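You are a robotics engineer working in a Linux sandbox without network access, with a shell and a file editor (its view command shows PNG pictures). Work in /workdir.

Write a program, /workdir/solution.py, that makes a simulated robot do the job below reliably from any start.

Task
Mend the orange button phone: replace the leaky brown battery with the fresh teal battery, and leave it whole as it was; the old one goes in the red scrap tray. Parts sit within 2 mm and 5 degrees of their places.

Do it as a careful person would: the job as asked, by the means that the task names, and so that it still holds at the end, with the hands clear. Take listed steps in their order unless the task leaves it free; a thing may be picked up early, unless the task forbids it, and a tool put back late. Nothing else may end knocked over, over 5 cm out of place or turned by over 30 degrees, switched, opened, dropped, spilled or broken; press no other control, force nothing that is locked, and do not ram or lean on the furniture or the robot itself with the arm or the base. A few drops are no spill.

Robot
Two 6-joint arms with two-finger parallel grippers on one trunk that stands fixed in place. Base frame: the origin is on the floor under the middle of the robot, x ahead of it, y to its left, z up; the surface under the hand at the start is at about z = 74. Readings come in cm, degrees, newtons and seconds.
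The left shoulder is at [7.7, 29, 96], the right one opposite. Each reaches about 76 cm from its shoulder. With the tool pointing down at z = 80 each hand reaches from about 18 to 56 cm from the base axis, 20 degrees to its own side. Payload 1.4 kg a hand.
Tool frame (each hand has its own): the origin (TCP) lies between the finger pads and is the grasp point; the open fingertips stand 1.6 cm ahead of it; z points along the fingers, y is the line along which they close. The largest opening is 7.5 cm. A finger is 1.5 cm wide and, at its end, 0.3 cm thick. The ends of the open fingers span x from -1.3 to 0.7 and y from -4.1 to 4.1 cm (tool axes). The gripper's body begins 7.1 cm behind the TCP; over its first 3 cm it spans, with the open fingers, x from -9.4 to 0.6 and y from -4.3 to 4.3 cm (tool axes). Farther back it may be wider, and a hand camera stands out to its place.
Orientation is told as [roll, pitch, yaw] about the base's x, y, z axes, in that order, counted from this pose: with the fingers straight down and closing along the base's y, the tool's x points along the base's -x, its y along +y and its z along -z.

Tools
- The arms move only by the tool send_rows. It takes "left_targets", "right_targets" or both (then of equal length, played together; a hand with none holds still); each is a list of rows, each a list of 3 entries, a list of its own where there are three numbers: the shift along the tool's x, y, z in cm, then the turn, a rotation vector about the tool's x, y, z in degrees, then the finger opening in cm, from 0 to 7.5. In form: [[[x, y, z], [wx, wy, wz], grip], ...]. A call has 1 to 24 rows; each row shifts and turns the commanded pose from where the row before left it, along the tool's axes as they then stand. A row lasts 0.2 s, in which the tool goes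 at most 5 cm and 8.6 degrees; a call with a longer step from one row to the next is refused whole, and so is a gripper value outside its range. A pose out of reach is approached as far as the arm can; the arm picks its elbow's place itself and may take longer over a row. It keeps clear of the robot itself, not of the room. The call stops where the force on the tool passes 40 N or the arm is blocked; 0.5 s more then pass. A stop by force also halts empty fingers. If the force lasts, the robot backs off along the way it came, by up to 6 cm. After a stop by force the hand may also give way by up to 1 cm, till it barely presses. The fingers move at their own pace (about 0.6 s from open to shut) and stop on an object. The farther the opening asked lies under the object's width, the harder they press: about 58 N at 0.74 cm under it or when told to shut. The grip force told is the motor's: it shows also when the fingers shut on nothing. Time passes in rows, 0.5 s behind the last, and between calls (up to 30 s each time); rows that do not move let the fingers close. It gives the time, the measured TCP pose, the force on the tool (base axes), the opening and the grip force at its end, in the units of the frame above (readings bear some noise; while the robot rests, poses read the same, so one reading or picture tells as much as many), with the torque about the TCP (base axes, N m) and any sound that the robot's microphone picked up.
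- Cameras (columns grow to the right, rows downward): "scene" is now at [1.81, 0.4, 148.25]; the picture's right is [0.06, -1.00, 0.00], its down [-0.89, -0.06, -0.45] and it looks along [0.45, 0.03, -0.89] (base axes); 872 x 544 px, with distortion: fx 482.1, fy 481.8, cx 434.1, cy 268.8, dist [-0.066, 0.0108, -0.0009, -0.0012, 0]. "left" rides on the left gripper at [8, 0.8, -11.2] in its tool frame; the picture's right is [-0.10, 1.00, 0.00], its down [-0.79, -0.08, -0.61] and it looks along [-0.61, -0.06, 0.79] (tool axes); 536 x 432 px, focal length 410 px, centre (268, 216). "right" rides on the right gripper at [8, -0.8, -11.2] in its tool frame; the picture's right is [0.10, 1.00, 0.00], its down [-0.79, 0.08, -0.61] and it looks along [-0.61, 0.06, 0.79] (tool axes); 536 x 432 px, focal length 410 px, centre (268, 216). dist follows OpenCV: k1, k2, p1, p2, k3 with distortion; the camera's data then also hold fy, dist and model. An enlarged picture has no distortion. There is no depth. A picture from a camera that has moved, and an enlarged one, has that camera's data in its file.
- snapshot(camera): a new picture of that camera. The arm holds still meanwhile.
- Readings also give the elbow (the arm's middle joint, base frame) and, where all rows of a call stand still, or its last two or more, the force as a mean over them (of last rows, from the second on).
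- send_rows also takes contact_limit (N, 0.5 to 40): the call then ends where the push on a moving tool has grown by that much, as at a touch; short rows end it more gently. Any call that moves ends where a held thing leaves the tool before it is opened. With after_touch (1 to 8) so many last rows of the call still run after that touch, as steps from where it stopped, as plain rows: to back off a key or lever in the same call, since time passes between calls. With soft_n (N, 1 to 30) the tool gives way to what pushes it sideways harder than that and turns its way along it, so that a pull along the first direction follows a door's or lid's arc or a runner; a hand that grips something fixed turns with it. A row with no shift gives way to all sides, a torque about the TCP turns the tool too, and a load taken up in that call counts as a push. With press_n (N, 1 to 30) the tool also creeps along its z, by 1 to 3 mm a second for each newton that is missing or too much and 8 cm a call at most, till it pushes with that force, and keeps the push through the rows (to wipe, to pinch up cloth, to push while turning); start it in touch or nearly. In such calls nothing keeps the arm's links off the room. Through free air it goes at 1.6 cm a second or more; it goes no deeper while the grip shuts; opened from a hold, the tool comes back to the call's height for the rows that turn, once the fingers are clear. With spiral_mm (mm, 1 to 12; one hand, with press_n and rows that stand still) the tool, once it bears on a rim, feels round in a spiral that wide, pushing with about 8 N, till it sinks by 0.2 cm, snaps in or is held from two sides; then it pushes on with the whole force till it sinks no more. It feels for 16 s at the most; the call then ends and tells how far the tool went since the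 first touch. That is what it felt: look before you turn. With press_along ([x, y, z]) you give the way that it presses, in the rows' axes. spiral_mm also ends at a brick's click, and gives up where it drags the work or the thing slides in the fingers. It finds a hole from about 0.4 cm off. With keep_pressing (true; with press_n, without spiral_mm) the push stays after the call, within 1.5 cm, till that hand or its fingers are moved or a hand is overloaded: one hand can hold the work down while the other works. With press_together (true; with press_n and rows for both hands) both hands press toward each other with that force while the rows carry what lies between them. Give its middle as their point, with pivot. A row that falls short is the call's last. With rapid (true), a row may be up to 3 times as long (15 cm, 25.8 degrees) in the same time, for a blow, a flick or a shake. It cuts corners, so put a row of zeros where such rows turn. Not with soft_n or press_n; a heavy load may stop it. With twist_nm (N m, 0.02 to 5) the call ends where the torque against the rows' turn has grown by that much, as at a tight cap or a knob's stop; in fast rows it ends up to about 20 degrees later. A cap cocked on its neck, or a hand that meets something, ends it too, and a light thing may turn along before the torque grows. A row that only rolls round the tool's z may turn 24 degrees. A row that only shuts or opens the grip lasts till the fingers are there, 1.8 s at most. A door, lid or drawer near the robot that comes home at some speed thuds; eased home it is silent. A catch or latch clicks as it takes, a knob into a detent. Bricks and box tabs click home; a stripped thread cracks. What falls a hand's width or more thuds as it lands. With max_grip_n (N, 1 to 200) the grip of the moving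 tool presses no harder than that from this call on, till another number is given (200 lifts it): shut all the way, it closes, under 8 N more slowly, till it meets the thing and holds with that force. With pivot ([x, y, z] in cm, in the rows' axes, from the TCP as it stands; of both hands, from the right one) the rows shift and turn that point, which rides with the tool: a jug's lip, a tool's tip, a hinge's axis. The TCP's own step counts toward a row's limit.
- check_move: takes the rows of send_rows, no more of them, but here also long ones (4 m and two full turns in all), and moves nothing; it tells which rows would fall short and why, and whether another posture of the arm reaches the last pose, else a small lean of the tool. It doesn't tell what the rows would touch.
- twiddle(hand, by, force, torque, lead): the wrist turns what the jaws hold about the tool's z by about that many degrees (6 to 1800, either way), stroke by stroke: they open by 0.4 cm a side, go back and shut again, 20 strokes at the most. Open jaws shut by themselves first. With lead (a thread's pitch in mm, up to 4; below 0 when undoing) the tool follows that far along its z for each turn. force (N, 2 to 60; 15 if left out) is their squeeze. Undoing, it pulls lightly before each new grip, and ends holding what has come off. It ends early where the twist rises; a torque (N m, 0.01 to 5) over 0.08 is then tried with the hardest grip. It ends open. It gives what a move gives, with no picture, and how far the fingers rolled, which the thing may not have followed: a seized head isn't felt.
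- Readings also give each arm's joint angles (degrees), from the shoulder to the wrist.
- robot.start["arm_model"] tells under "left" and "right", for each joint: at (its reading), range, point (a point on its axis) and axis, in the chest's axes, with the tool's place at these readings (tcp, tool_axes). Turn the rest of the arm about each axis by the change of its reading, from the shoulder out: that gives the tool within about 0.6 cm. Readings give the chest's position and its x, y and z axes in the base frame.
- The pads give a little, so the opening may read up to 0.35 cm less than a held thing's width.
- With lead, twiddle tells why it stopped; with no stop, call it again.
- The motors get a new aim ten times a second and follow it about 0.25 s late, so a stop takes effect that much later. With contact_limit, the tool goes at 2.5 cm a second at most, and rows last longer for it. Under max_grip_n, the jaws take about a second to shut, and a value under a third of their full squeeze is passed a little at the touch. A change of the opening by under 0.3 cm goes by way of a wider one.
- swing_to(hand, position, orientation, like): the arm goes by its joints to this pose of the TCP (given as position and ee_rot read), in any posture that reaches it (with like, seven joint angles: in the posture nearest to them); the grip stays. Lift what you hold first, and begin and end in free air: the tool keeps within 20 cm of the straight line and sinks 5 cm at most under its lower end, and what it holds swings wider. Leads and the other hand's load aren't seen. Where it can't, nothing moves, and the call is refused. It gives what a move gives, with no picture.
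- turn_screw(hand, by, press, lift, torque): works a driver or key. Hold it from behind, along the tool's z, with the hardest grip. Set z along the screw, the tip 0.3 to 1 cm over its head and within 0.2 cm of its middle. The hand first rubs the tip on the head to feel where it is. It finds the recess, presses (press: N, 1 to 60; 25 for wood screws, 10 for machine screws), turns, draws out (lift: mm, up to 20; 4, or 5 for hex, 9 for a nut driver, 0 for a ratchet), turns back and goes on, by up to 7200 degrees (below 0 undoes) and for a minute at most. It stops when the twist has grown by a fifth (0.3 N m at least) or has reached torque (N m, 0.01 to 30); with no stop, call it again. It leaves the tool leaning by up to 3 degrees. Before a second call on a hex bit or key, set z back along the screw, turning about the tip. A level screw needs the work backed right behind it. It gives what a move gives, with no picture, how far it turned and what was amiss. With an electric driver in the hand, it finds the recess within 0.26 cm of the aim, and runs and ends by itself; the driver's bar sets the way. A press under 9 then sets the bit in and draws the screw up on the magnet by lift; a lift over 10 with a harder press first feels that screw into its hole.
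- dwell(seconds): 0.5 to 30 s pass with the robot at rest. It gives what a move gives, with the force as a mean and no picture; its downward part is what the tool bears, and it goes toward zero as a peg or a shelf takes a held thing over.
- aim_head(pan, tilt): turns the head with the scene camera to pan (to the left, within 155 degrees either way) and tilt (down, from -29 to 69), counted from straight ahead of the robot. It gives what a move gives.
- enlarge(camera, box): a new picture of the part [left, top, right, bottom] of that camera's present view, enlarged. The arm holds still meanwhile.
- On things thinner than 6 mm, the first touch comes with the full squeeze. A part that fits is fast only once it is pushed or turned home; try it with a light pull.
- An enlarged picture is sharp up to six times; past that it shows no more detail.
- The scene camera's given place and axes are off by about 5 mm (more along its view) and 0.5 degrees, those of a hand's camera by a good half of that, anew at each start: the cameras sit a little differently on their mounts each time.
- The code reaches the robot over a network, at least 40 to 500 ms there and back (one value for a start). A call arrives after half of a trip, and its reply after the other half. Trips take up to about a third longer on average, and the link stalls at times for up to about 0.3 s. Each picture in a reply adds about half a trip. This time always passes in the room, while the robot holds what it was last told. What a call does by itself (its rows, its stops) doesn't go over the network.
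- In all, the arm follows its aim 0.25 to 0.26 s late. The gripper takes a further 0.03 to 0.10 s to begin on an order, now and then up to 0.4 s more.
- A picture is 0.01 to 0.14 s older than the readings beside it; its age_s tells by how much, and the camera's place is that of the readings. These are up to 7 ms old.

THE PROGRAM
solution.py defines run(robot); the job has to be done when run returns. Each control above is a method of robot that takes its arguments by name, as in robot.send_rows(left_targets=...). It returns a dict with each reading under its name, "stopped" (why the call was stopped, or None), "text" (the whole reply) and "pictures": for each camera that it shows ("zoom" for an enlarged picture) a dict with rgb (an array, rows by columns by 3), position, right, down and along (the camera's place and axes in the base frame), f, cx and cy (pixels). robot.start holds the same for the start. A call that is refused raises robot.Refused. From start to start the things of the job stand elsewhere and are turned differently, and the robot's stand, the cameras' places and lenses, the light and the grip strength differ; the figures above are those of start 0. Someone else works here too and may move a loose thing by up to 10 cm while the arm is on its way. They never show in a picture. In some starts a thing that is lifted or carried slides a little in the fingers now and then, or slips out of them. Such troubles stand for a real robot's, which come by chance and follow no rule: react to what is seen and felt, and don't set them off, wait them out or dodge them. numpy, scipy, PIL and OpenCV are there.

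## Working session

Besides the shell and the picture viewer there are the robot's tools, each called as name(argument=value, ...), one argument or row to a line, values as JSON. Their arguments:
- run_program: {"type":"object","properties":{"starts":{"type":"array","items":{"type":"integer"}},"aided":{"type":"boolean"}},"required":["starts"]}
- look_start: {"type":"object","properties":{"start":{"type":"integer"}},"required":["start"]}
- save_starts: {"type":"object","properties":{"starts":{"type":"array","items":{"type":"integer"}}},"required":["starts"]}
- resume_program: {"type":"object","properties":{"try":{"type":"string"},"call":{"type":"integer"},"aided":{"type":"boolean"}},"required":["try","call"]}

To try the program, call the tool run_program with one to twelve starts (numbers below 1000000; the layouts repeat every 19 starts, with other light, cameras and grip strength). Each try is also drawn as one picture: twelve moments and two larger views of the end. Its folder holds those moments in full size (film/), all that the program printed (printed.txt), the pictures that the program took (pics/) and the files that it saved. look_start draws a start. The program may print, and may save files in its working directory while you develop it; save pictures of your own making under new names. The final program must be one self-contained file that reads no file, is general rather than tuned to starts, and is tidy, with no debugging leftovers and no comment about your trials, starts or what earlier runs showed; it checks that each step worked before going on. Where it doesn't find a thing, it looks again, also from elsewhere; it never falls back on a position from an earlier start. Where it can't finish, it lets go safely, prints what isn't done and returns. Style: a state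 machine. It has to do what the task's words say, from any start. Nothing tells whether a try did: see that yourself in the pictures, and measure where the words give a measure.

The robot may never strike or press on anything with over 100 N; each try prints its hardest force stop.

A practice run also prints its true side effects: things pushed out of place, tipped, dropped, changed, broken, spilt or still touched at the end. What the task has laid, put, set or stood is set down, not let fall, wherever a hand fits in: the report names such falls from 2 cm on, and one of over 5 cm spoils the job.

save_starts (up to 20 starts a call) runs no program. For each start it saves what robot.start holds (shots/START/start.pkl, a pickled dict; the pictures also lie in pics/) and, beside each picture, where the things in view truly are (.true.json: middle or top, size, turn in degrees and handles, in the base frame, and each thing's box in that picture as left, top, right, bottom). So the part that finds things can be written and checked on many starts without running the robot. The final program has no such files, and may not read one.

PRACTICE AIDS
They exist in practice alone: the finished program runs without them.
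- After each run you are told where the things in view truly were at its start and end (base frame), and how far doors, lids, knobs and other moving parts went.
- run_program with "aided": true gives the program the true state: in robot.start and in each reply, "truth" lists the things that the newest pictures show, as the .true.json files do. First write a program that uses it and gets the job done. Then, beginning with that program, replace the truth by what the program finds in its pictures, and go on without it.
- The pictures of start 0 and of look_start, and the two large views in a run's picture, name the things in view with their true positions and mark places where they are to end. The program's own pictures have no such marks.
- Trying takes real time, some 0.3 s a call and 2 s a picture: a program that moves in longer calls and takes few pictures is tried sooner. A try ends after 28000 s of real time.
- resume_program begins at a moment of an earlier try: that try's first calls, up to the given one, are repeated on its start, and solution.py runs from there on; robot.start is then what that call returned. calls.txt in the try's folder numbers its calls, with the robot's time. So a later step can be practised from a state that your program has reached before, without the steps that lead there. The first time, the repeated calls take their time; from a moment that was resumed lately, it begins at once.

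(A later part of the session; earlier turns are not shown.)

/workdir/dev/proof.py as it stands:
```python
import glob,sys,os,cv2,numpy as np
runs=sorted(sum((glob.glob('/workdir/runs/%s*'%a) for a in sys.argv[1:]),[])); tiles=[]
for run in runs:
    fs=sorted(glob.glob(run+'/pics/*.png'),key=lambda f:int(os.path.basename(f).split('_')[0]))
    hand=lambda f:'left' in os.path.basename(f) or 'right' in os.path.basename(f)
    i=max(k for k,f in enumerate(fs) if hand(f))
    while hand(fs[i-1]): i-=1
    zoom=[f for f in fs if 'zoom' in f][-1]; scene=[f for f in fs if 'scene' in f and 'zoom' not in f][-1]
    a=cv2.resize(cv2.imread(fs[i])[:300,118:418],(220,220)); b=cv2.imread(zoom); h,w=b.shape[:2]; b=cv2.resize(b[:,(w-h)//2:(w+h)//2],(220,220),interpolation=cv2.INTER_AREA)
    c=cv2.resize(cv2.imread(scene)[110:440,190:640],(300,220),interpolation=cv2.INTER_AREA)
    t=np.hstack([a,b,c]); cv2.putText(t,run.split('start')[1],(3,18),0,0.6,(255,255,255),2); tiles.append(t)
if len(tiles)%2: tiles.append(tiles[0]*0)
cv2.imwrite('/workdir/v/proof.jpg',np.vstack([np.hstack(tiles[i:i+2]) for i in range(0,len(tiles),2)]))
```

View /workdir/v/proof.jpg

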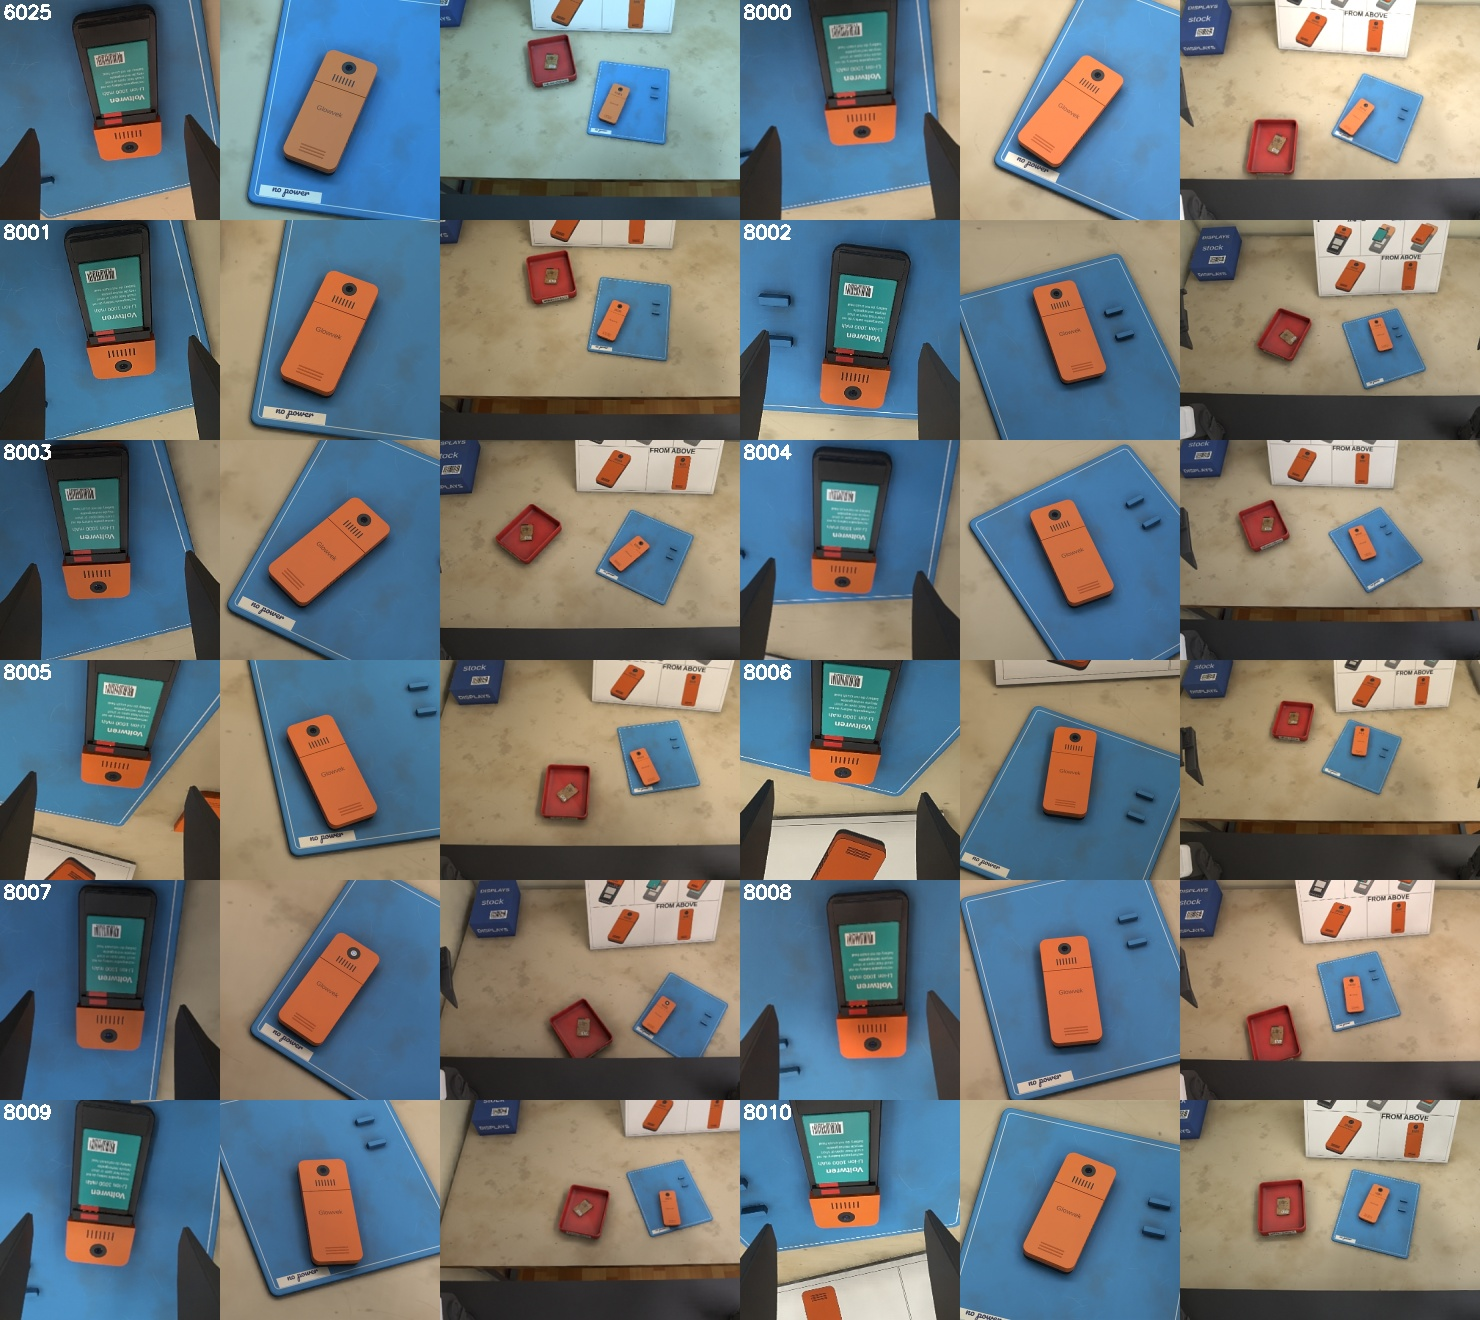

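run_program(
  starts=[8011,8012,8013,8014,8015,8016,8017,8018,8019,8020,8021,8022],
)

```text
start 8011: the program ran to its end; ended at 315 s after 206 calls; force stops 0; side effects: none; picture: runs/069_start8011/film.png
truly, at the start (base frame, cm): orange button phone middle [32.2, -8.9, 75.3], turned -65.0 degrees; fresh teal battery middle [36.8, -15.3, 75.6], turned -53.0 degrees; orange battery cover middle [30.5, -9.6, 75.7], turned -65.0 degrees; scrap top [32.8, 11.9, 74.4], turned -97.0 degrees; red scrap tray middle [32.8, 11.9, 75.5], turned -97.0 degrees; blue repair pad middle [30.6, -12.2, 74.6], turned -53.0 degrees; battery leaflet middle [58.5, -16.9, 87.3], turned -93.0 degrees
truly, at the end (base frame, cm): orange button phone middle [31.0, -9.2, 75.3], turned -57.0 degrees; fresh teal battery middle [29.8, -10.0, 75.6], turned -57.0 degrees; orange battery cover middle [29.5, -10.1, 75.7], turned -57.0 degrees; leaky brown battery middle [32.6, 11.5, 74.7], turned -138.0 degrees; scrap top [32.8, 11.9, 74.4], turned -97.0 degrees; blue repair pad middle [30.6, -12.2, 74.6], turned -53.0 degrees; red scrap tray middle [32.8, 11.9, 75.5], turned -97.0 degrees; battery leaflet middle [58.5, -16.9, 87.3], turned -93.0 degrees
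PREPARE
SURVEY
LIFT_COVER
PUT_ASIDE
SURVEY
FIND_PART
TAKE_PART
SCRAP_OLD
SURVEY
FIND_PART
TAKE_PART
SEAT_FRESH
SURVEY
FIND_PART
TAKE_PART
SEAT_COVER
FASTEN_COVER
SURVEY
INSPECT
The phone has its fresh battery and is closed; the old battery is in the scrap tray.

start 8012: the program ran to its end; ended at 246 s after 207 calls; force stops 0; side effects: none; picture: runs/069_start8012/film.png
truly, at the start (base frame, cm): orange button phone middle [43.5, 9.7, 75.3], turned -76.0 degrees; fresh teal battery middle [45.6, -1.4, 75.6], turned -87.0 degrees; orange battery cover middle [41.7, 9.2, 75.7], turned -76.0 degrees; scrap top [23.7, 26.4, 74.4], turned -87.0 degrees; red scrap tray middle [23.7, 26.4, 75.5], turned -87.0 degrees; blue repair pad middle [42.3, 4.7, 74.6], turned -87.0 degrees; battery leaflet middle [67.4, -11.2, 87.3], turned -90.0 degrees
truly, at the end (base frame, cm): orange button phone middle [43.6, 9.4, 75.3], turned -75.0 degrees; fresh teal battery middle [42.1, 9.1, 75.6], turned -75.0 degrees; orange battery cover middle [41.9, 9.0, 75.7], turned -75.0 degrees; leaky brown battery middle [24.9, 26.9, 74.7], turned -88.0 degrees; scrap top [23.7, 26.4, 74.4], turned -87.0 degrees; red scrap tray middle [23.7, 26.4, 75.5], turned -87.0 degrees; blue repair pad middle [42.3, 4.7, 74.6], turned -87.0 degrees
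PREPARE
SURVEY
LIFT_COVER
PUT_ASIDE
SURVEY
FIND_PART
TAKE_PART
SCRAP_OLD
SURVEY
FIND_PART
TAKE_PART
SEAT_FRESH
SURVEY
FIND_PART
TAKE_PART
SEAT_COVER
FASTEN_COVER
SURVEY
INSPECT
The phone has its fresh battery and is closed; the old battery is in the scrap tray.

start 8013: the program ran to its end; ended at 245 s after 201 calls; force stops 0; side effects: none; picture: runs/069_start8013/film.png
truly, at the start (base frame, cm): orange button phone middle [34.5, -15.7, 75.3], turned -84.0 degrees; fresh teal battery middle [39.6, -26.2, 75.6], turned -98.0 degrees; orange battery cover middle [32.8, -15.9, 75.7], turned -84.0 degrees; scrap top [35.6, 10.1, 74.4], turned -84.0 degrees; red scrap tray middle [35.6, 10.1, 75.5], turned -84.0 degrees; blue repair pad middle [37.5, -19.6, 74.6], turned -98.0 degrees; battery leaflet middle [62.9, -25.4, 87.3], turned -88.0 degrees
truly, at the end (base frame, cm): orange button phone middle [33.9, -15.8, 75.3], turned -84.0 degrees; fresh teal battery middle [32.4, -16.0, 75.6], turned -84.0 degrees; orange battery cover middle [32.1, -16.0, 75.7], turned -84.0 degrees; leaky brown battery middle [36.3, 9.7, 74.7], turned -136.0 degrees; scrap top [35.6, 10.1, 74.4], turned -84.0 degrees; blue repair pad middle [37.5, -19.7, 74.6], turned -98.0 degrees; red scrap tray middle [35.6, 10.1, 75.5], turned -84.0 degrees; battery leaflet middle [62.9, -25.4, 87.3], turned -88.0 degrees
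PREPARE
SURVEY
LIFT_COVER
PUT_ASIDE
SURVEY
FIND_PART
TAKE_PART
SCRAP_OLD
SURVEY
FIND_PART
TAKE_PART
SEAT_FRESH
SURVEY
FIND_PART
TAKE_PART
SEAT_COVER
FASTEN_COVER
SURVEY
INSPECT
The phone has its fresh battery and is closed; the old battery is in the scrap tray.

start 8014: the program ran to its end; ended at 232 s after 212 calls; force stops 0; side effects: none; picture: runs/069_start8014/film.png
truly, at the start (base frame, cm): orange button phone middle [40.7, -4.9, 75.3], turned -104.0 degrees; fresh teal battery middle [39.6, -15.9, 75.6], turned -103.0 degrees; orange battery cover middle [39.0, -4.5, 75.7], turned -104.0 degrees; scrap top [28.8, 18.3, 74.4], turned -67.0 degrees; blue repair pad middle [38.1, -9.1, 74.6], turned -103.0 degrees; red scrap tray middle [28.8, 18.3, 75.5], turned -67.0 degrees; battery leaflet middle [65.6, -21.7, 87.3], turned -88.0 degrees
truly, at the end (base frame, cm): orange button phone middle [40.4, -4.6, 75.3], turned -104.0 degrees; orange battery cover middle [38.6, -4.2, 75.7], turned -104.0 degrees; leaky brown battery middle [30.0, 19.1, 74.7], turned -91.0 degrees; scrap top [28.8, 18.3, 74.4], turned -67.0 degrees; red scrap tray middle [28.8, 18.3, 75.5], turned -67.0 degrees; blue repair pad middle [38.1, -9.1, 74.6], turned -103.0 degrees; battery leaflet middle [65.6, -21.7, 87.3], turned -88.0 degrees
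PREPARE
SURVEY
LIFT_COVER
PUT_ASIDE
SURVEY
FIND_PART
TAKE_PART
SCRAP_OLD
SURVEY
FIND_PART
TAKE_PART
SEAT_FRESH
SURVEY
FIND_PART
TAKE_PART
SEAT_COVER
FASTEN_COVER
SURVEY
INSPECT
The phone has its fresh battery and is closed; the old battery is in the scrap tray.

start 8015: the program ran to its end; ended at 256 s after 234 calls; force stops 0; side effects: none; picture: runs/069_start8015/film.png
truly, at the start (base frame, cm): orange button phone middle [38.1, -6.4, 75.3], turned -121.0 degrees; fresh teal battery middle [42.1, -16.7, 75.6], turned -107.0 degrees; orange battery cover middle [36.6, -5.5, 75.7], turned -121.0 degrees; red scrap tray middle [45.4, 14.2, 75.5], turned -58.0 degrees; blue repair pad middle [41.0, -9.9, 74.6], turned -107.0 degrees
truly, at the end (base frame, cm): orange button phone middle [37.7, -5.8, 75.3], turned -124.0 degrees; orange battery cover middle [36.2, -4.8, 75.7], turned -124.0 degrees; leaky brown battery middle [45.5, 13.8, 74.7], turned -91.0 degrees; scrap top [45.4, 14.2, 74.4], turned -58.0 degrees; blue repair pad middle [41.0, -9.9, 74.6], turned -107.0 degrees; red scrap tray middle [45.4, 14.2, 75.5], turned -58.0 degrees
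PREPARE
SURVEY
LIFT_COVER
PUT_ASIDE
SURVEY
FIND_PART
TAKE_PART
SCRAP_OLD
SURVEY
FIND_PART
TAKE_PART
SEAT_FRESH
SURVEY
FIND_PART
TAKE_PART
SEAT_COVER
FASTEN_COVER
SURVEY
INSPECT
The phone has its fresh battery and is closed; the old battery is in the scrap tray.

start 8016: the program ran to its end; ended at 293 s after 235 calls; force stops 0; side effects: none; picture: runs/069_start8016/film.png
truly, at the start (base frame, cm): orange button phone middle [37.3, -4.2, 75.3], turned -113.0 degrees; fresh teal battery middle [39.4, -13.2, 75.6], turned -122.0 degrees; orange battery cover middle [35.6, -3.5, 75.7], turned -113.0 degrees; scrap top [35.1, 17.3, 74.4], turned -87.0 degrees; red scrap tray middle [35.1, 17.3, 75.5], turned -87.0 degrees; blue repair pad middle [40.2, -6.3, 74.6], turned -122.0 degrees; battery leaflet middle [68.5, -5.6, 87.3], turned -85.0 degrees
truly, at the end (base frame, cm): orange button phone middle [37.1, -3.9, 75.3], turned -113.0 degrees; orange battery cover middle [35.5, -3.3, 75.7], turned -112.0 degrees; leaky brown battery middle [36.2, 18.2, 74.7], turned -90.0 degrees; scrap top [35.1, 17.3, 74.4], turned -87.0 degrees; red scrap tray middle [35.1, 17.3, 75.5], turned -87.0 degrees; blue repair pad middle [40.2, -6.3, 74.6], turned -122.0 degrees
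PREPARE
SURVEY
LIFT_COVER
PUT_ASIDE
SURVEY
FIND_PART
TAKE_PART
SCRAP_OLD
SURVEY
FIND_PART
TAKE_PART
SEAT_FRESH
  trouble: the fresh battery left the fingers
RECOVER
SURVEY
FIND_PART
TAKE_PART
SEAT_FRESH
SURVEY
FIND_PART
TAKE_PART
SEAT_COVER
FASTEN_COVER
SURVEY
INSPECT
The phone has its fresh battery and is closed; the old battery is in the scrap tray.

start 8017: the program ran to its end; ended at 310 s after 202 calls; force stops 0; side effects: none; picture: runs/069_start8017/film.png
truly, at the start (base frame, cm): orange button phone middle [41.6, -17.7, 75.3], turned -97.0 degrees; fresh teal battery middle [41.4, -25.3, 75.6], turned -107.0 degrees; orange battery cover middle [39.8, -17.5, 75.7], turned -97.0 degrees; scrap top [35.8, 15.9, 74.4], turned -72.0 degrees; blue repair pad middle [40.4, -18.5, 74.6], turned -107.0 degrees; red scrap tray middle [35.8, 15.9, 75.5], turned -72.0 degrees; battery leaflet middle [68.1, -9.5, 87.3], turned -94.0 degrees
truly, at the end (base frame, cm): orange button phone middle [41.5, -18.2, 75.3], turned -98.0 degrees; orange battery cover middle [39.7, -18.0, 75.7], turned -98.0 degrees; leaky brown battery middle [36.0, 18.3, 74.7], turned -41.0 degrees; scrap top [35.8, 15.9, 74.4], turned -72.0 degrees; red scrap tray middle [35.8, 15.9, 75.5], turned -72.0 degrees; blue repair pad middle [40.4, -18.5, 74.6], turned -107.0 degrees
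PREPARE
SURVEY
LIFT_COVER
PUT_ASIDE
SURVEY
FIND_PART
TAKE_PART
SCRAP_OLD
SURVEY
FIND_PART
TAKE_PART
SEAT_FRESH
SURVEY
FIND_PART
TAKE_PART
SEAT_COVER
FASTEN_COVER
SURVEY
INSPECT
The phone has its fresh battery and is closed; the old battery is in the scrap tray.

start 8018: the program ran to its end; ended at 250 s after 212 calls; force stops 0; side effects: none; picture: runs/069_start8018/film.png
truly, at the start (base frame, cm): orange button phone middle [37.4, -5.7, 75.3], turned -124.0 degrees; fresh teal battery middle [38.5, -13.6, 75.6], turned -122.0 degrees; orange battery cover middle [35.9, -4.7, 75.7], turned -124.0 degrees; scrap top [33.9, 23.1, 74.4], turned -90.0 degrees; red scrap tray middle [33.9, 23.1, 75.5], turned -90.0 degrees; blue repair pad middle [39.2, -6.7, 74.6], turned -122.0 degrees; battery leaflet middle [71.4, -16.7, 87.3], turned -77.0 degrees
truly, at the end (base frame, cm): orange button phone middle [36.9, -5.1, 75.3], turned -124.0 degrees; orange battery cover middle [35.4, -4.1, 75.7], turned -125.0 degrees; leaky brown battery middle [33.3, 24.1, 74.7], turned -91.0 degrees; scrap top [33.9, 23.1, 74.4], turned -91.0 degrees; red scrap tray middle [33.9, 23.1, 75.5], turned -91.0 degrees; blue repair pad middle [39.1, -6.7, 74.6], turned -122.0 degrees
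PREPARE
SURVEY
LIFT_COVER
PUT_ASIDE
SURVEY
FIND_PART
TAKE_PART
SCRAP_OLD
SURVEY
FIND_PART
TAKE_PART
SEAT_FRESH
SURVEY
FIND_PART
TAKE_PART
SEAT_COVER
FASTEN_COVER
SURVEY
INSPECT
The phone has its fresh battery and is closed; the old battery is in the scrap tray.

start 8019: the program ran to its end; ended at 215 s after 199 calls; force stops 0; side effects: none; picture: runs/069_start8019/film.png
truly, at the start (base frame, cm): orange button phone middle [37.1, -4.2, 75.3], turned -127.0 degrees; fresh teal battery middle [37.8, -16.9, 75.6], turned -115.0 degrees; orange battery cover middle [35.7, -3.2, 75.7], turned -127.0 degrees; scrap top [27.7, 19.2, 74.4], turned -91.0 degrees; blue repair pad middle [37.7, -10.0, 74.6], turned -115.0 degrees; red scrap tray middle [27.7, 19.2, 75.5], turned -91.0 degrees
truly, at the end (base frame, cm): orange button phone middle [37.0, -3.6, 75.3], turned -127.0 degrees; orange battery cover middle [35.5, -2.5, 75.7], turned -127.0 degrees; leaky brown battery middle [27.9, 19.3, 74.7], turned -139.0 degrees; scrap top [27.7, 19.2, 74.4], turned -91.0 degrees; red scrap tray middle [27.7, 19.2, 75.5], turned -91.0 degrees; blue repair pad middle [37.7, -10.0, 74.6], turned -115.0 degrees
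PREPARE
SURVEY
LIFT_COVER
PUT_ASIDE
SURVEY
FIND_PART
TAKE_PART
SCRAP_OLD
SURVEY
FIND_PART
TAKE_PART
SEAT_FRESH
SURVEY
FIND_PART
TAKE_PART
SEAT_COVER
FASTEN_COVER
SURVEY
INSPECT
The phone has its fresh battery and is closed; the old battery is in the scrap tray.

start 8020: the program ran to its end; ended at 260 s after 214 calls; force stops 0; side effects: none; picture: runs/069_start8020/film.png
truly, at the start (base frame, cm): orange button phone middle [42.8, -2.8, 75.3], turned -113.0 degrees; fresh teal battery middle [46.6, -13.8, 75.6], turned -98.0 degrees; orange battery cover middle [41.2, -2.1, 75.7], turned -113.0 degrees; scrap top [56.4, 14.7, 74.4], turned -77.0 degrees; blue repair pad middle [44.5, -7.2, 74.6], turned -98.0 degrees; red scrap tray middle [56.4, 14.7, 75.5], turned -77.0 degrees
truly, at the end (base frame, cm): orange button phone middle [42.4, -2.2, 75.3], turned -115.0 degrees; orange battery cover middle [40.8, -1.4, 75.7], turned -115.0 degrees; leaky brown battery middle [58.5, 14.9, 74.7], turned -92.0 degrees; scrap top [56.4, 14.7, 74.4], turned -77.0 degrees; blue repair pad middle [44.5, -7.2, 74.6], turned -98.0 degrees; red scrap tray middle [56.4, 14.7, 75.5], turned -77.0 degrees
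PREPARE
SURVEY
LIFT_COVER
PUT_ASIDE
SURVEY
FIND_PART
TAKE_PART
SCRAP_OLD
SURVEY
FIND_PART
TAKE_PART
SEAT_FRESH
SURVEY
FIND_PART
TAKE_PART
SEAT_COVER
FASTEN_COVER
SURVEY
INSPECT
The phone has its fresh battery and is closed; the old battery is in the scrap tray.

start 8021: the program ran to its end; ended at 688 s after 472 calls; force stops 0; side effects: none; picture: runs/069_start8021/film.png
truly, at the start (base frame, cm): orange button phone middle [38.1, -11.9, 75.3], turned -75.0 degrees; fresh teal battery middle [39.3, -17.6, 75.6], turned -72.0 degrees; orange battery cover middle [36.4, -12.4, 75.7], turned -75.0 degrees; scrap top [37.7, 18.1, 74.4], turned -111.0 degrees; red scrap tray middle [37.7, 18.1, 75.5], turned -111.0 degrees; blue repair pad middle [34.5, -12.6, 74.6], turned -72.0 degrees; battery leaflet middle [63.7, -12.1, 87.3], turned -87.0 degrees
truly, at the end (base frame, cm): orange button phone middle [39.1, -13.6, 75.3], turned -65.0 degrees; orange battery cover middle [37.5, -14.3, 75.7], turned -65.0 degrees; leaky brown battery middle [39.7, 18.1, 74.7], turned -91.0 degrees; scrap top [37.8, 18.4, 74.4], turned -111.0 degrees; red scrap tray middle [37.8, 18.4, 75.5], turned -111.0 degrees; blue repair pad middle [34.5, -12.6, 74.6], turned -72.0 degrees
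PREPARE
SURVEY
LIFT_COVER
PUT_ASIDE
SURVEY
FIND_PART
TAKE_PART
SCRAP_OLD
  trouble: the old battery left the fingers
RECOVER
SURVEY
FIND_PART
TAKE_PART
  trouble: something is in the fingers' way at the old battery
RECOVER
SURVEY
FIND_PART
DRAW_CLEAR
SURVEY
FIND_PART
DRAW_CLEAR
SURVEY
FIND_PART
TAKE_PART
SCRAP_OLD
SURVEY
FIND_PART
DRAW_CLEAR
SURVEY
FIND_PART
TAKE_PART
  trouble: something is in the fingers' way at the fresh battery
RECOVER
SURVEY
FIND_PART
DRAW_CLEAR
SURVEY
FIND_PART
TAKE_PART
  trouble: something is in the fingers' way at the fresh battery
RECOVER
SURVEY
FIND_PART
DRAW_CLEAR
SURVEY
FIND_PART
TAKE_PART
  trouble: something is in the fingers' way at the fresh battery
RECOVER
SURVEY
FIND_PART
DRAW_CLEAR
SURVEY
FIND_PART
TAKE_PART
SEAT_FRESH
SURVEY
FIND_PART
TAKE_PART
SEAT_COVER
FASTEN_COVER
SURVEY
INSPECT
The phone has its fresh battery and is closed; the old battery is in the scrap tray.

start 8022: the program ran to its end; ended at 439 s after 322 calls; force stops 0; side effects: none; picture: runs/069_start8022/film.png
truly, at the start (base frame, cm): orange button phone middle [38.1, -7.1, 75.3], turned -136.0 degrees; fresh teal battery middle [38.9, -19.4, 75.6], turned -118.0 degrees; orange battery cover middle [36.8, -5.9, 75.7], turned -136.0 degrees; scrap top [45.0, 19.9, 74.4], turned -127.0 degrees; red scrap tray middle [45.0, 19.9, 75.5], turned -127.0 degrees; blue repair pad middle [39.1, -12.5, 74.6], turned -118.0 degrees; battery leaflet middle [69.5, -14.0, 87.3], turned -92.0 degrees
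truly, at the end (base frame, cm): orange button phone middle [37.9, -5.9, 75.3], turned -142.0 degrees; orange battery cover middle [36.8, -4.5, 75.7], turned -142.0 degrees; leaky brown battery middle [45.1, 19.4, 74.7], turned -87.0 degrees; scrap top [45.0, 19.9, 74.4], turned -127.0 degrees; red scrap tray middle [45.0, 19.9, 75.5], turned -127.0 degrees; blue repair pad middle [39.1, -12.5, 74.6], turned -118.0 degrees
PREPARE
SURVEY
LIFT_COVER
PUT_ASIDE
SURVEY
FIND_PART
TAKE_PART
SCRAP_OLD
SURVEY
FIND_PART
TAKE_PART
SEAT_FRESH
  trouble: the fresh battery does not lie in its bay
RECOVER
SURVEY
FIND_PART
TAKE_PART
PUT_ASIDE
SURVEY
FIND_PART
TAKE_PART
SEAT_FRESH
SURVEY
FIND_PART
TAKE_PART
SEAT_COVER
FASTEN_COVER
SURVEY
INSPECT
The phone has its fresh battery and is closed; the old battery is in the scrap tray.
```

```bash
cd /workdir && python3 dev/proof.py 069; ls runs/069_start8022 | head; sed -n 1,5p runs/069_start8022/calls.txt | cut -c1-300
```

```text
calls.txt
film
film.png
pics
printed.txt
solution.py
1 1.9 s send_rows
2 3.1 s send_rows
3 3.4 s snapshot
4 4.0 s snapshot
5 6.3 s send_rows
```

View /workdir/v/proof.jpg

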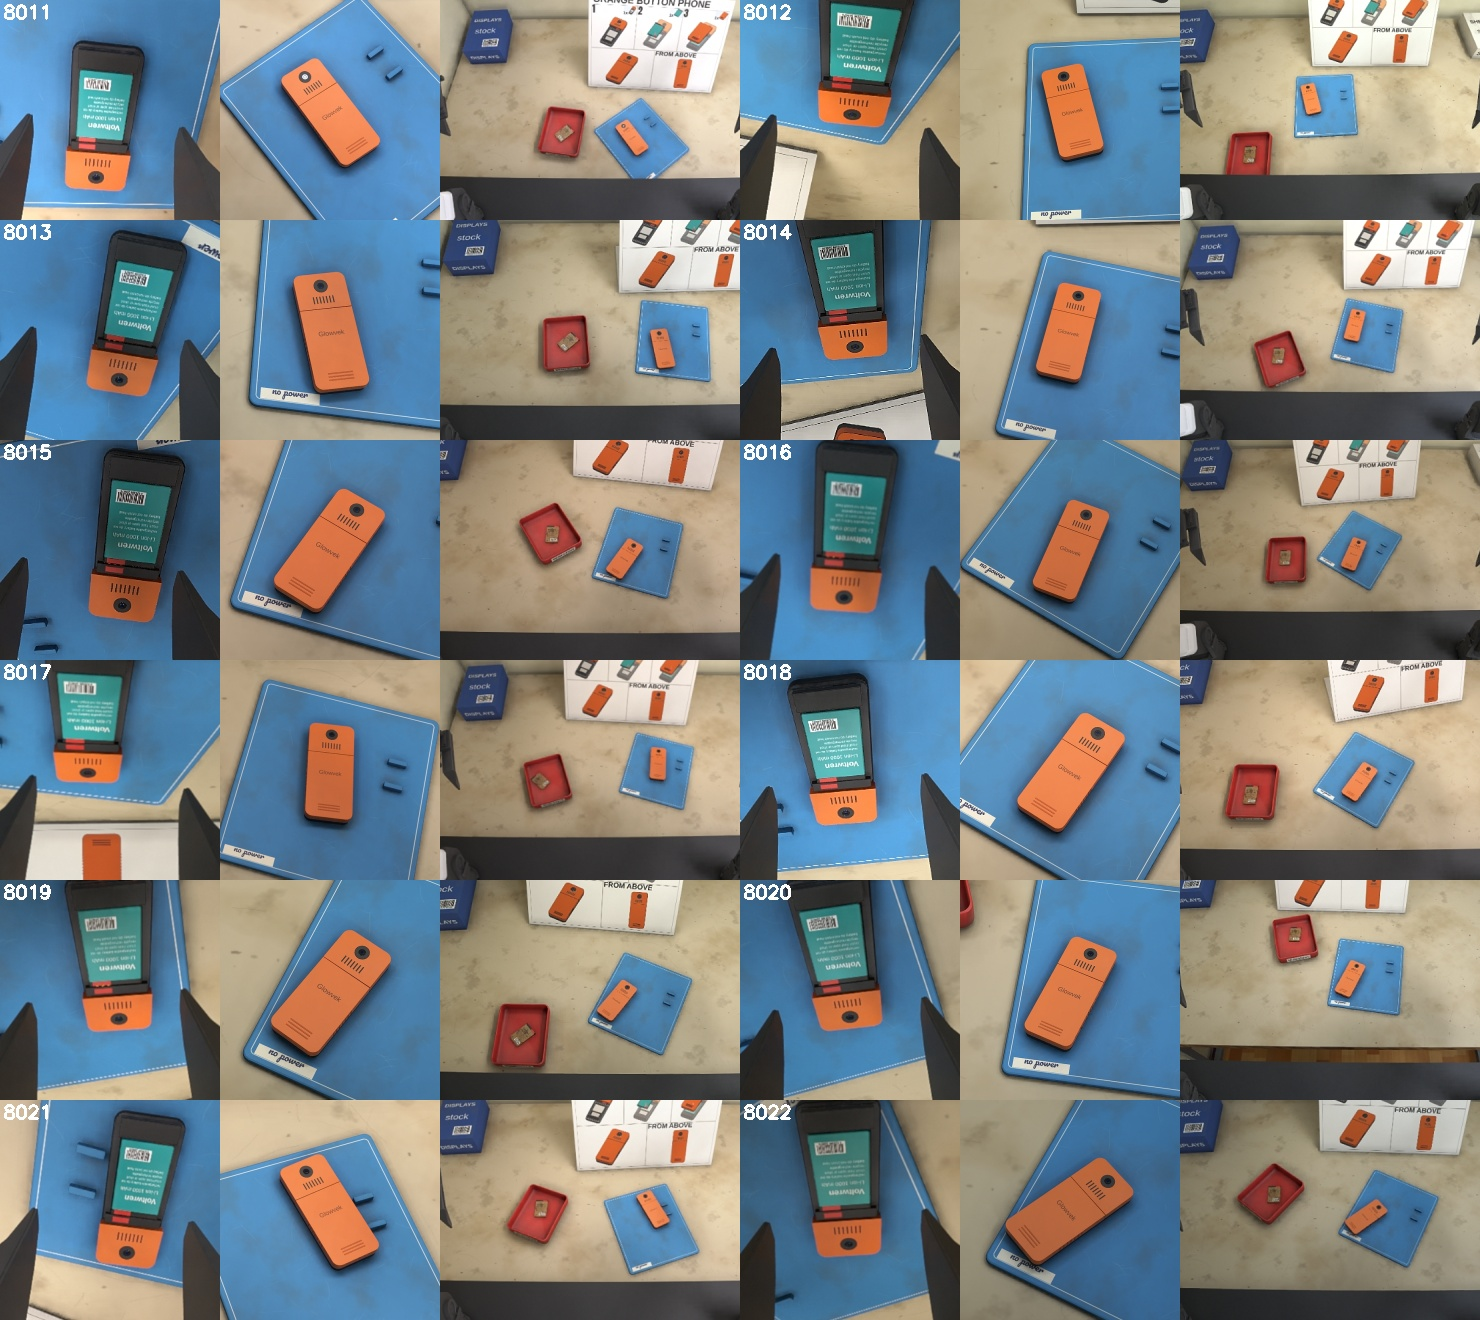

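```bash
cd /workdir && for r in 068_start8001 069_start8022 069_start8021; do echo $r; ls runs/$r/pics/*.png | xargs -n1 basename | sort -n | sed 's/.png//' | tr '\n' ' '; echo; done; cat dev/mont.py
```

```text
068_start8001
000_left 000_right 000_scene 003_right 004_right 008_left 009_left 011_scene 013_scene 015_scene 016_zoom 019_right 023_left 025_left 027_left 030_left 032_left 034_left 036_left 040_left 041_right 045_right 063_left 065_left 066_left 087_scene 089_scene 090_zoom 091_zoom 094_scene 095_zoom 098_left 100_left 102_left 105_left 108_left 112_left 114_left 115_left 134_left 137_scene 139_scene 140_zoom 141_zoom 144_scene 145_zoom 147_right 149_right 152_right 154_right 156_right 159_right 161_right 164_right 165_right 166_right 168_right 170_right 172_right 174_right 177_right 183_right 187_scene 189_scene 190_zoom 191_zoom 193_scene 194_zoom 196_right 198_right 200_right 203_right 206_right 208_right 211_right 212_right 229_scene 231_scene 232_zoom 233_zoom 235_scene 236_zoom 238_right 240_right 242_right 244_right 247_right 249_right 252_right 254_right 256_right 257_right 258_right 260_right 262_right 265_right 267_right 269_right 274_right 278_scene 280_scene 281_zoom 282_zoom 284_scene 285_zoom 287_left 288_left 290_left 292_left 294_left 297_left 300_left 302_left 303_left 304_left 306_left 308_left 310_left 312_left 313_left 315_left 317_left 319_left 341_scene 343_scene 344_zoom 
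069_start8022
000_left 000_right 000_scene 003_right 004_right 008_left 009_left 011_scene 013_scene 015_scene 016_zoom 019_right 023_left 025_left 028_left 031_left 032_right 036_right 058_left 060_left 061_left 082_scene 084_scene 085_zoom 086_zoom 089_scene 090_zoom 093_left 095_left 097_left 100_left 102_left 104_left 108_left 110_left 113_left 114_left 131_left 136_scene 138_scene 139_zoom 140_zoom 142_scene 143_zoom 145_right 147_right 150_right 152_right 154_right 156_right 158_right 160_right 164_right 166_right 168_right 169_right 170_right 173_right 175_right 177_right 179_right 185_right 190_scene 192_scene 193_zoom 194_zoom 196_scene 197_zoom 199_right 202_right 204_right 206_right 208_right 211_right 213_right 216_right 217_right 235_scene 237_scene 238_zoom 239_zoom 241_scene 242_zoom 244_right 246_right 248_right 250_right 253_right 256_right 259_right 261_right 262_right 263_right 265_right 267_right 270_right 272_right 274_right 276_right 278_right 280_right 282_right 284_right 286_right 292_right 296_scene 298_scene 299_zoom 300_zoom 302_scene 303_zoom 305_left 306_left 308_left 310_left 312_left 314_left 316_left 319_left 322_left 324_left 326_left 327_left 328_left 330_left 332_left 334_left 336_left 339_left 340_left 342_left 344_left 346_left 353_scene 355_scene 356_zoom 
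069_start8021
000_left 000_right 000_scene 003_right 004_right 008_left 009_left 011_scene 013_scene 015_scene 016_zoom 019_left 023_right 025_right 028_right 030_right 034_right 035_left 038_left 058_right 061_right 062_right 082_scene 084_scene 085_zoom 086_zoom 088_scene 089_zoom 092_right 095_right 097_right 099_right 103_right 105_right 112_scene 114_scene 115_zoom 116_zoom 118_scene 119_zoom 122_left 124_left 126_left 129_left 131_left 133_left 144_scene 146_scene 147_zoom 148_zoom 150_scene 151_zoom 153_right 157_right 159_right 168_scene 170_scene 171_zoom 172_zoom 174_scene 175_zoom 177_right 181_right 183_right 192_scene 194_scene 195_zoom 196_zoom 198_scene 199_zoom 201_left 203_left 205_left 208_left 210_left 213_left 215_left 218_left 219_left 237_left 241_scene 243_scene 244_zoom 245_zoom 247_scene 248_zoom 250_right 253_right 255_right 264_scene 266_scene 267_zoom 268_zoom 270_scene 271_zoom 273_right 275_right 277_right 279_right 281_right 291_scene 293_scene 294_zoom 295_zoom 297_scene 298_zoom 300_right 303_right 305_right 314_scene 316_scene 317_zoom 318_zoom 320_scene 321_zoom 323_right 325_right 327_right 329_right 331_right 340_scene 342_scene 343_zoom 344_zoom 346_scene 347_zoom 349_right 352_right 354_right 363_scene 365_scene 366_zoom 367_zoom 369_scene 370_zoom 372_right 374_right 376_right 378_right 386_scene 388_scene 389_zoom 390_zoom 392_scene 393_zoom 395_right 398_right 400_right 408_scene 410_scene 411_zoom 412_zoom 414_scene 415_zoom 417_right 419_right 421_right 423_right 425_right 427_right 430_right 432_right 434_right 435_right 436_right 438_right 440_right 442_right 445_right 451_right 455_scene 457_scene 458_zoom 459_zoom 461_scene 462_zoom 464_right 465_right 467_right 469_right 471_right 473_right 475_right 478_right 480_right 482_right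 483_right 484_right 486_right 488_right 490_right 493_right 495_right 496_right 503_scene 505_scene 506_zoom 
import sys,cv2,numpy as np
out=sys.argv[1]; cols=int(sys.argv[2]); w=int(sys.argv[3]); fs=sys.argv[4:]
ims=[]
for f in fs:
    im=cv2.imread(f); s=w/im.shape[1]
    im=cv2.resize(im,None,fx=s,fy=s,interpolation=cv2.INTER_AREA if s<1 else cv2.INTER_CUBIC)
    cv2.putText(im,'/'.join(f.split('/')[-3:]).replace('/pics','').replace('.png',''),(4,14),0,0.45,(0,255,255),1)
    ims.append(im)
h=max(i.shape[0] for i in ims)
ims=[cv2.copyMakeBorder(i,0,h-i.shape[0],0,w-i.shape[1],0) for i in ims]
while len(ims)%cols: ims.append(ims[0]*0)
cv2.imwrite(out,np.vstack([np.hstack(ims[i:i+cols]) for i in range(0,len(ims),cols)]))
```

```bash
cd /workdir && a=runs/068_start8001/pics; b=runs/069_start8022/pics; python3 dev/mont.py v/m.jpg 4 480 $a/174_right.png $a/177_right.png $a/183_right.png $a/194_zoom.png $b/177_right.png $b/179_right.png $b/185_right.png $b/197_zoom.png; c=runs/069_start8021/pics; python3 dev/mont.py v/m2.jpg 4 440 $c/089_zoom.png $c/119_zoom.png $c/151_zoom.png $c/175_zoom.png $c/199_zoom.png $c/248_zoom.png $c/271_zoom.png $c/281_right.png $c/321_zoom.png $c/331_right.png $c/370_zoom.png $c/378_right.png $c/393_zoom.png $c/415_zoom.png
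```

```text
(no output)
```

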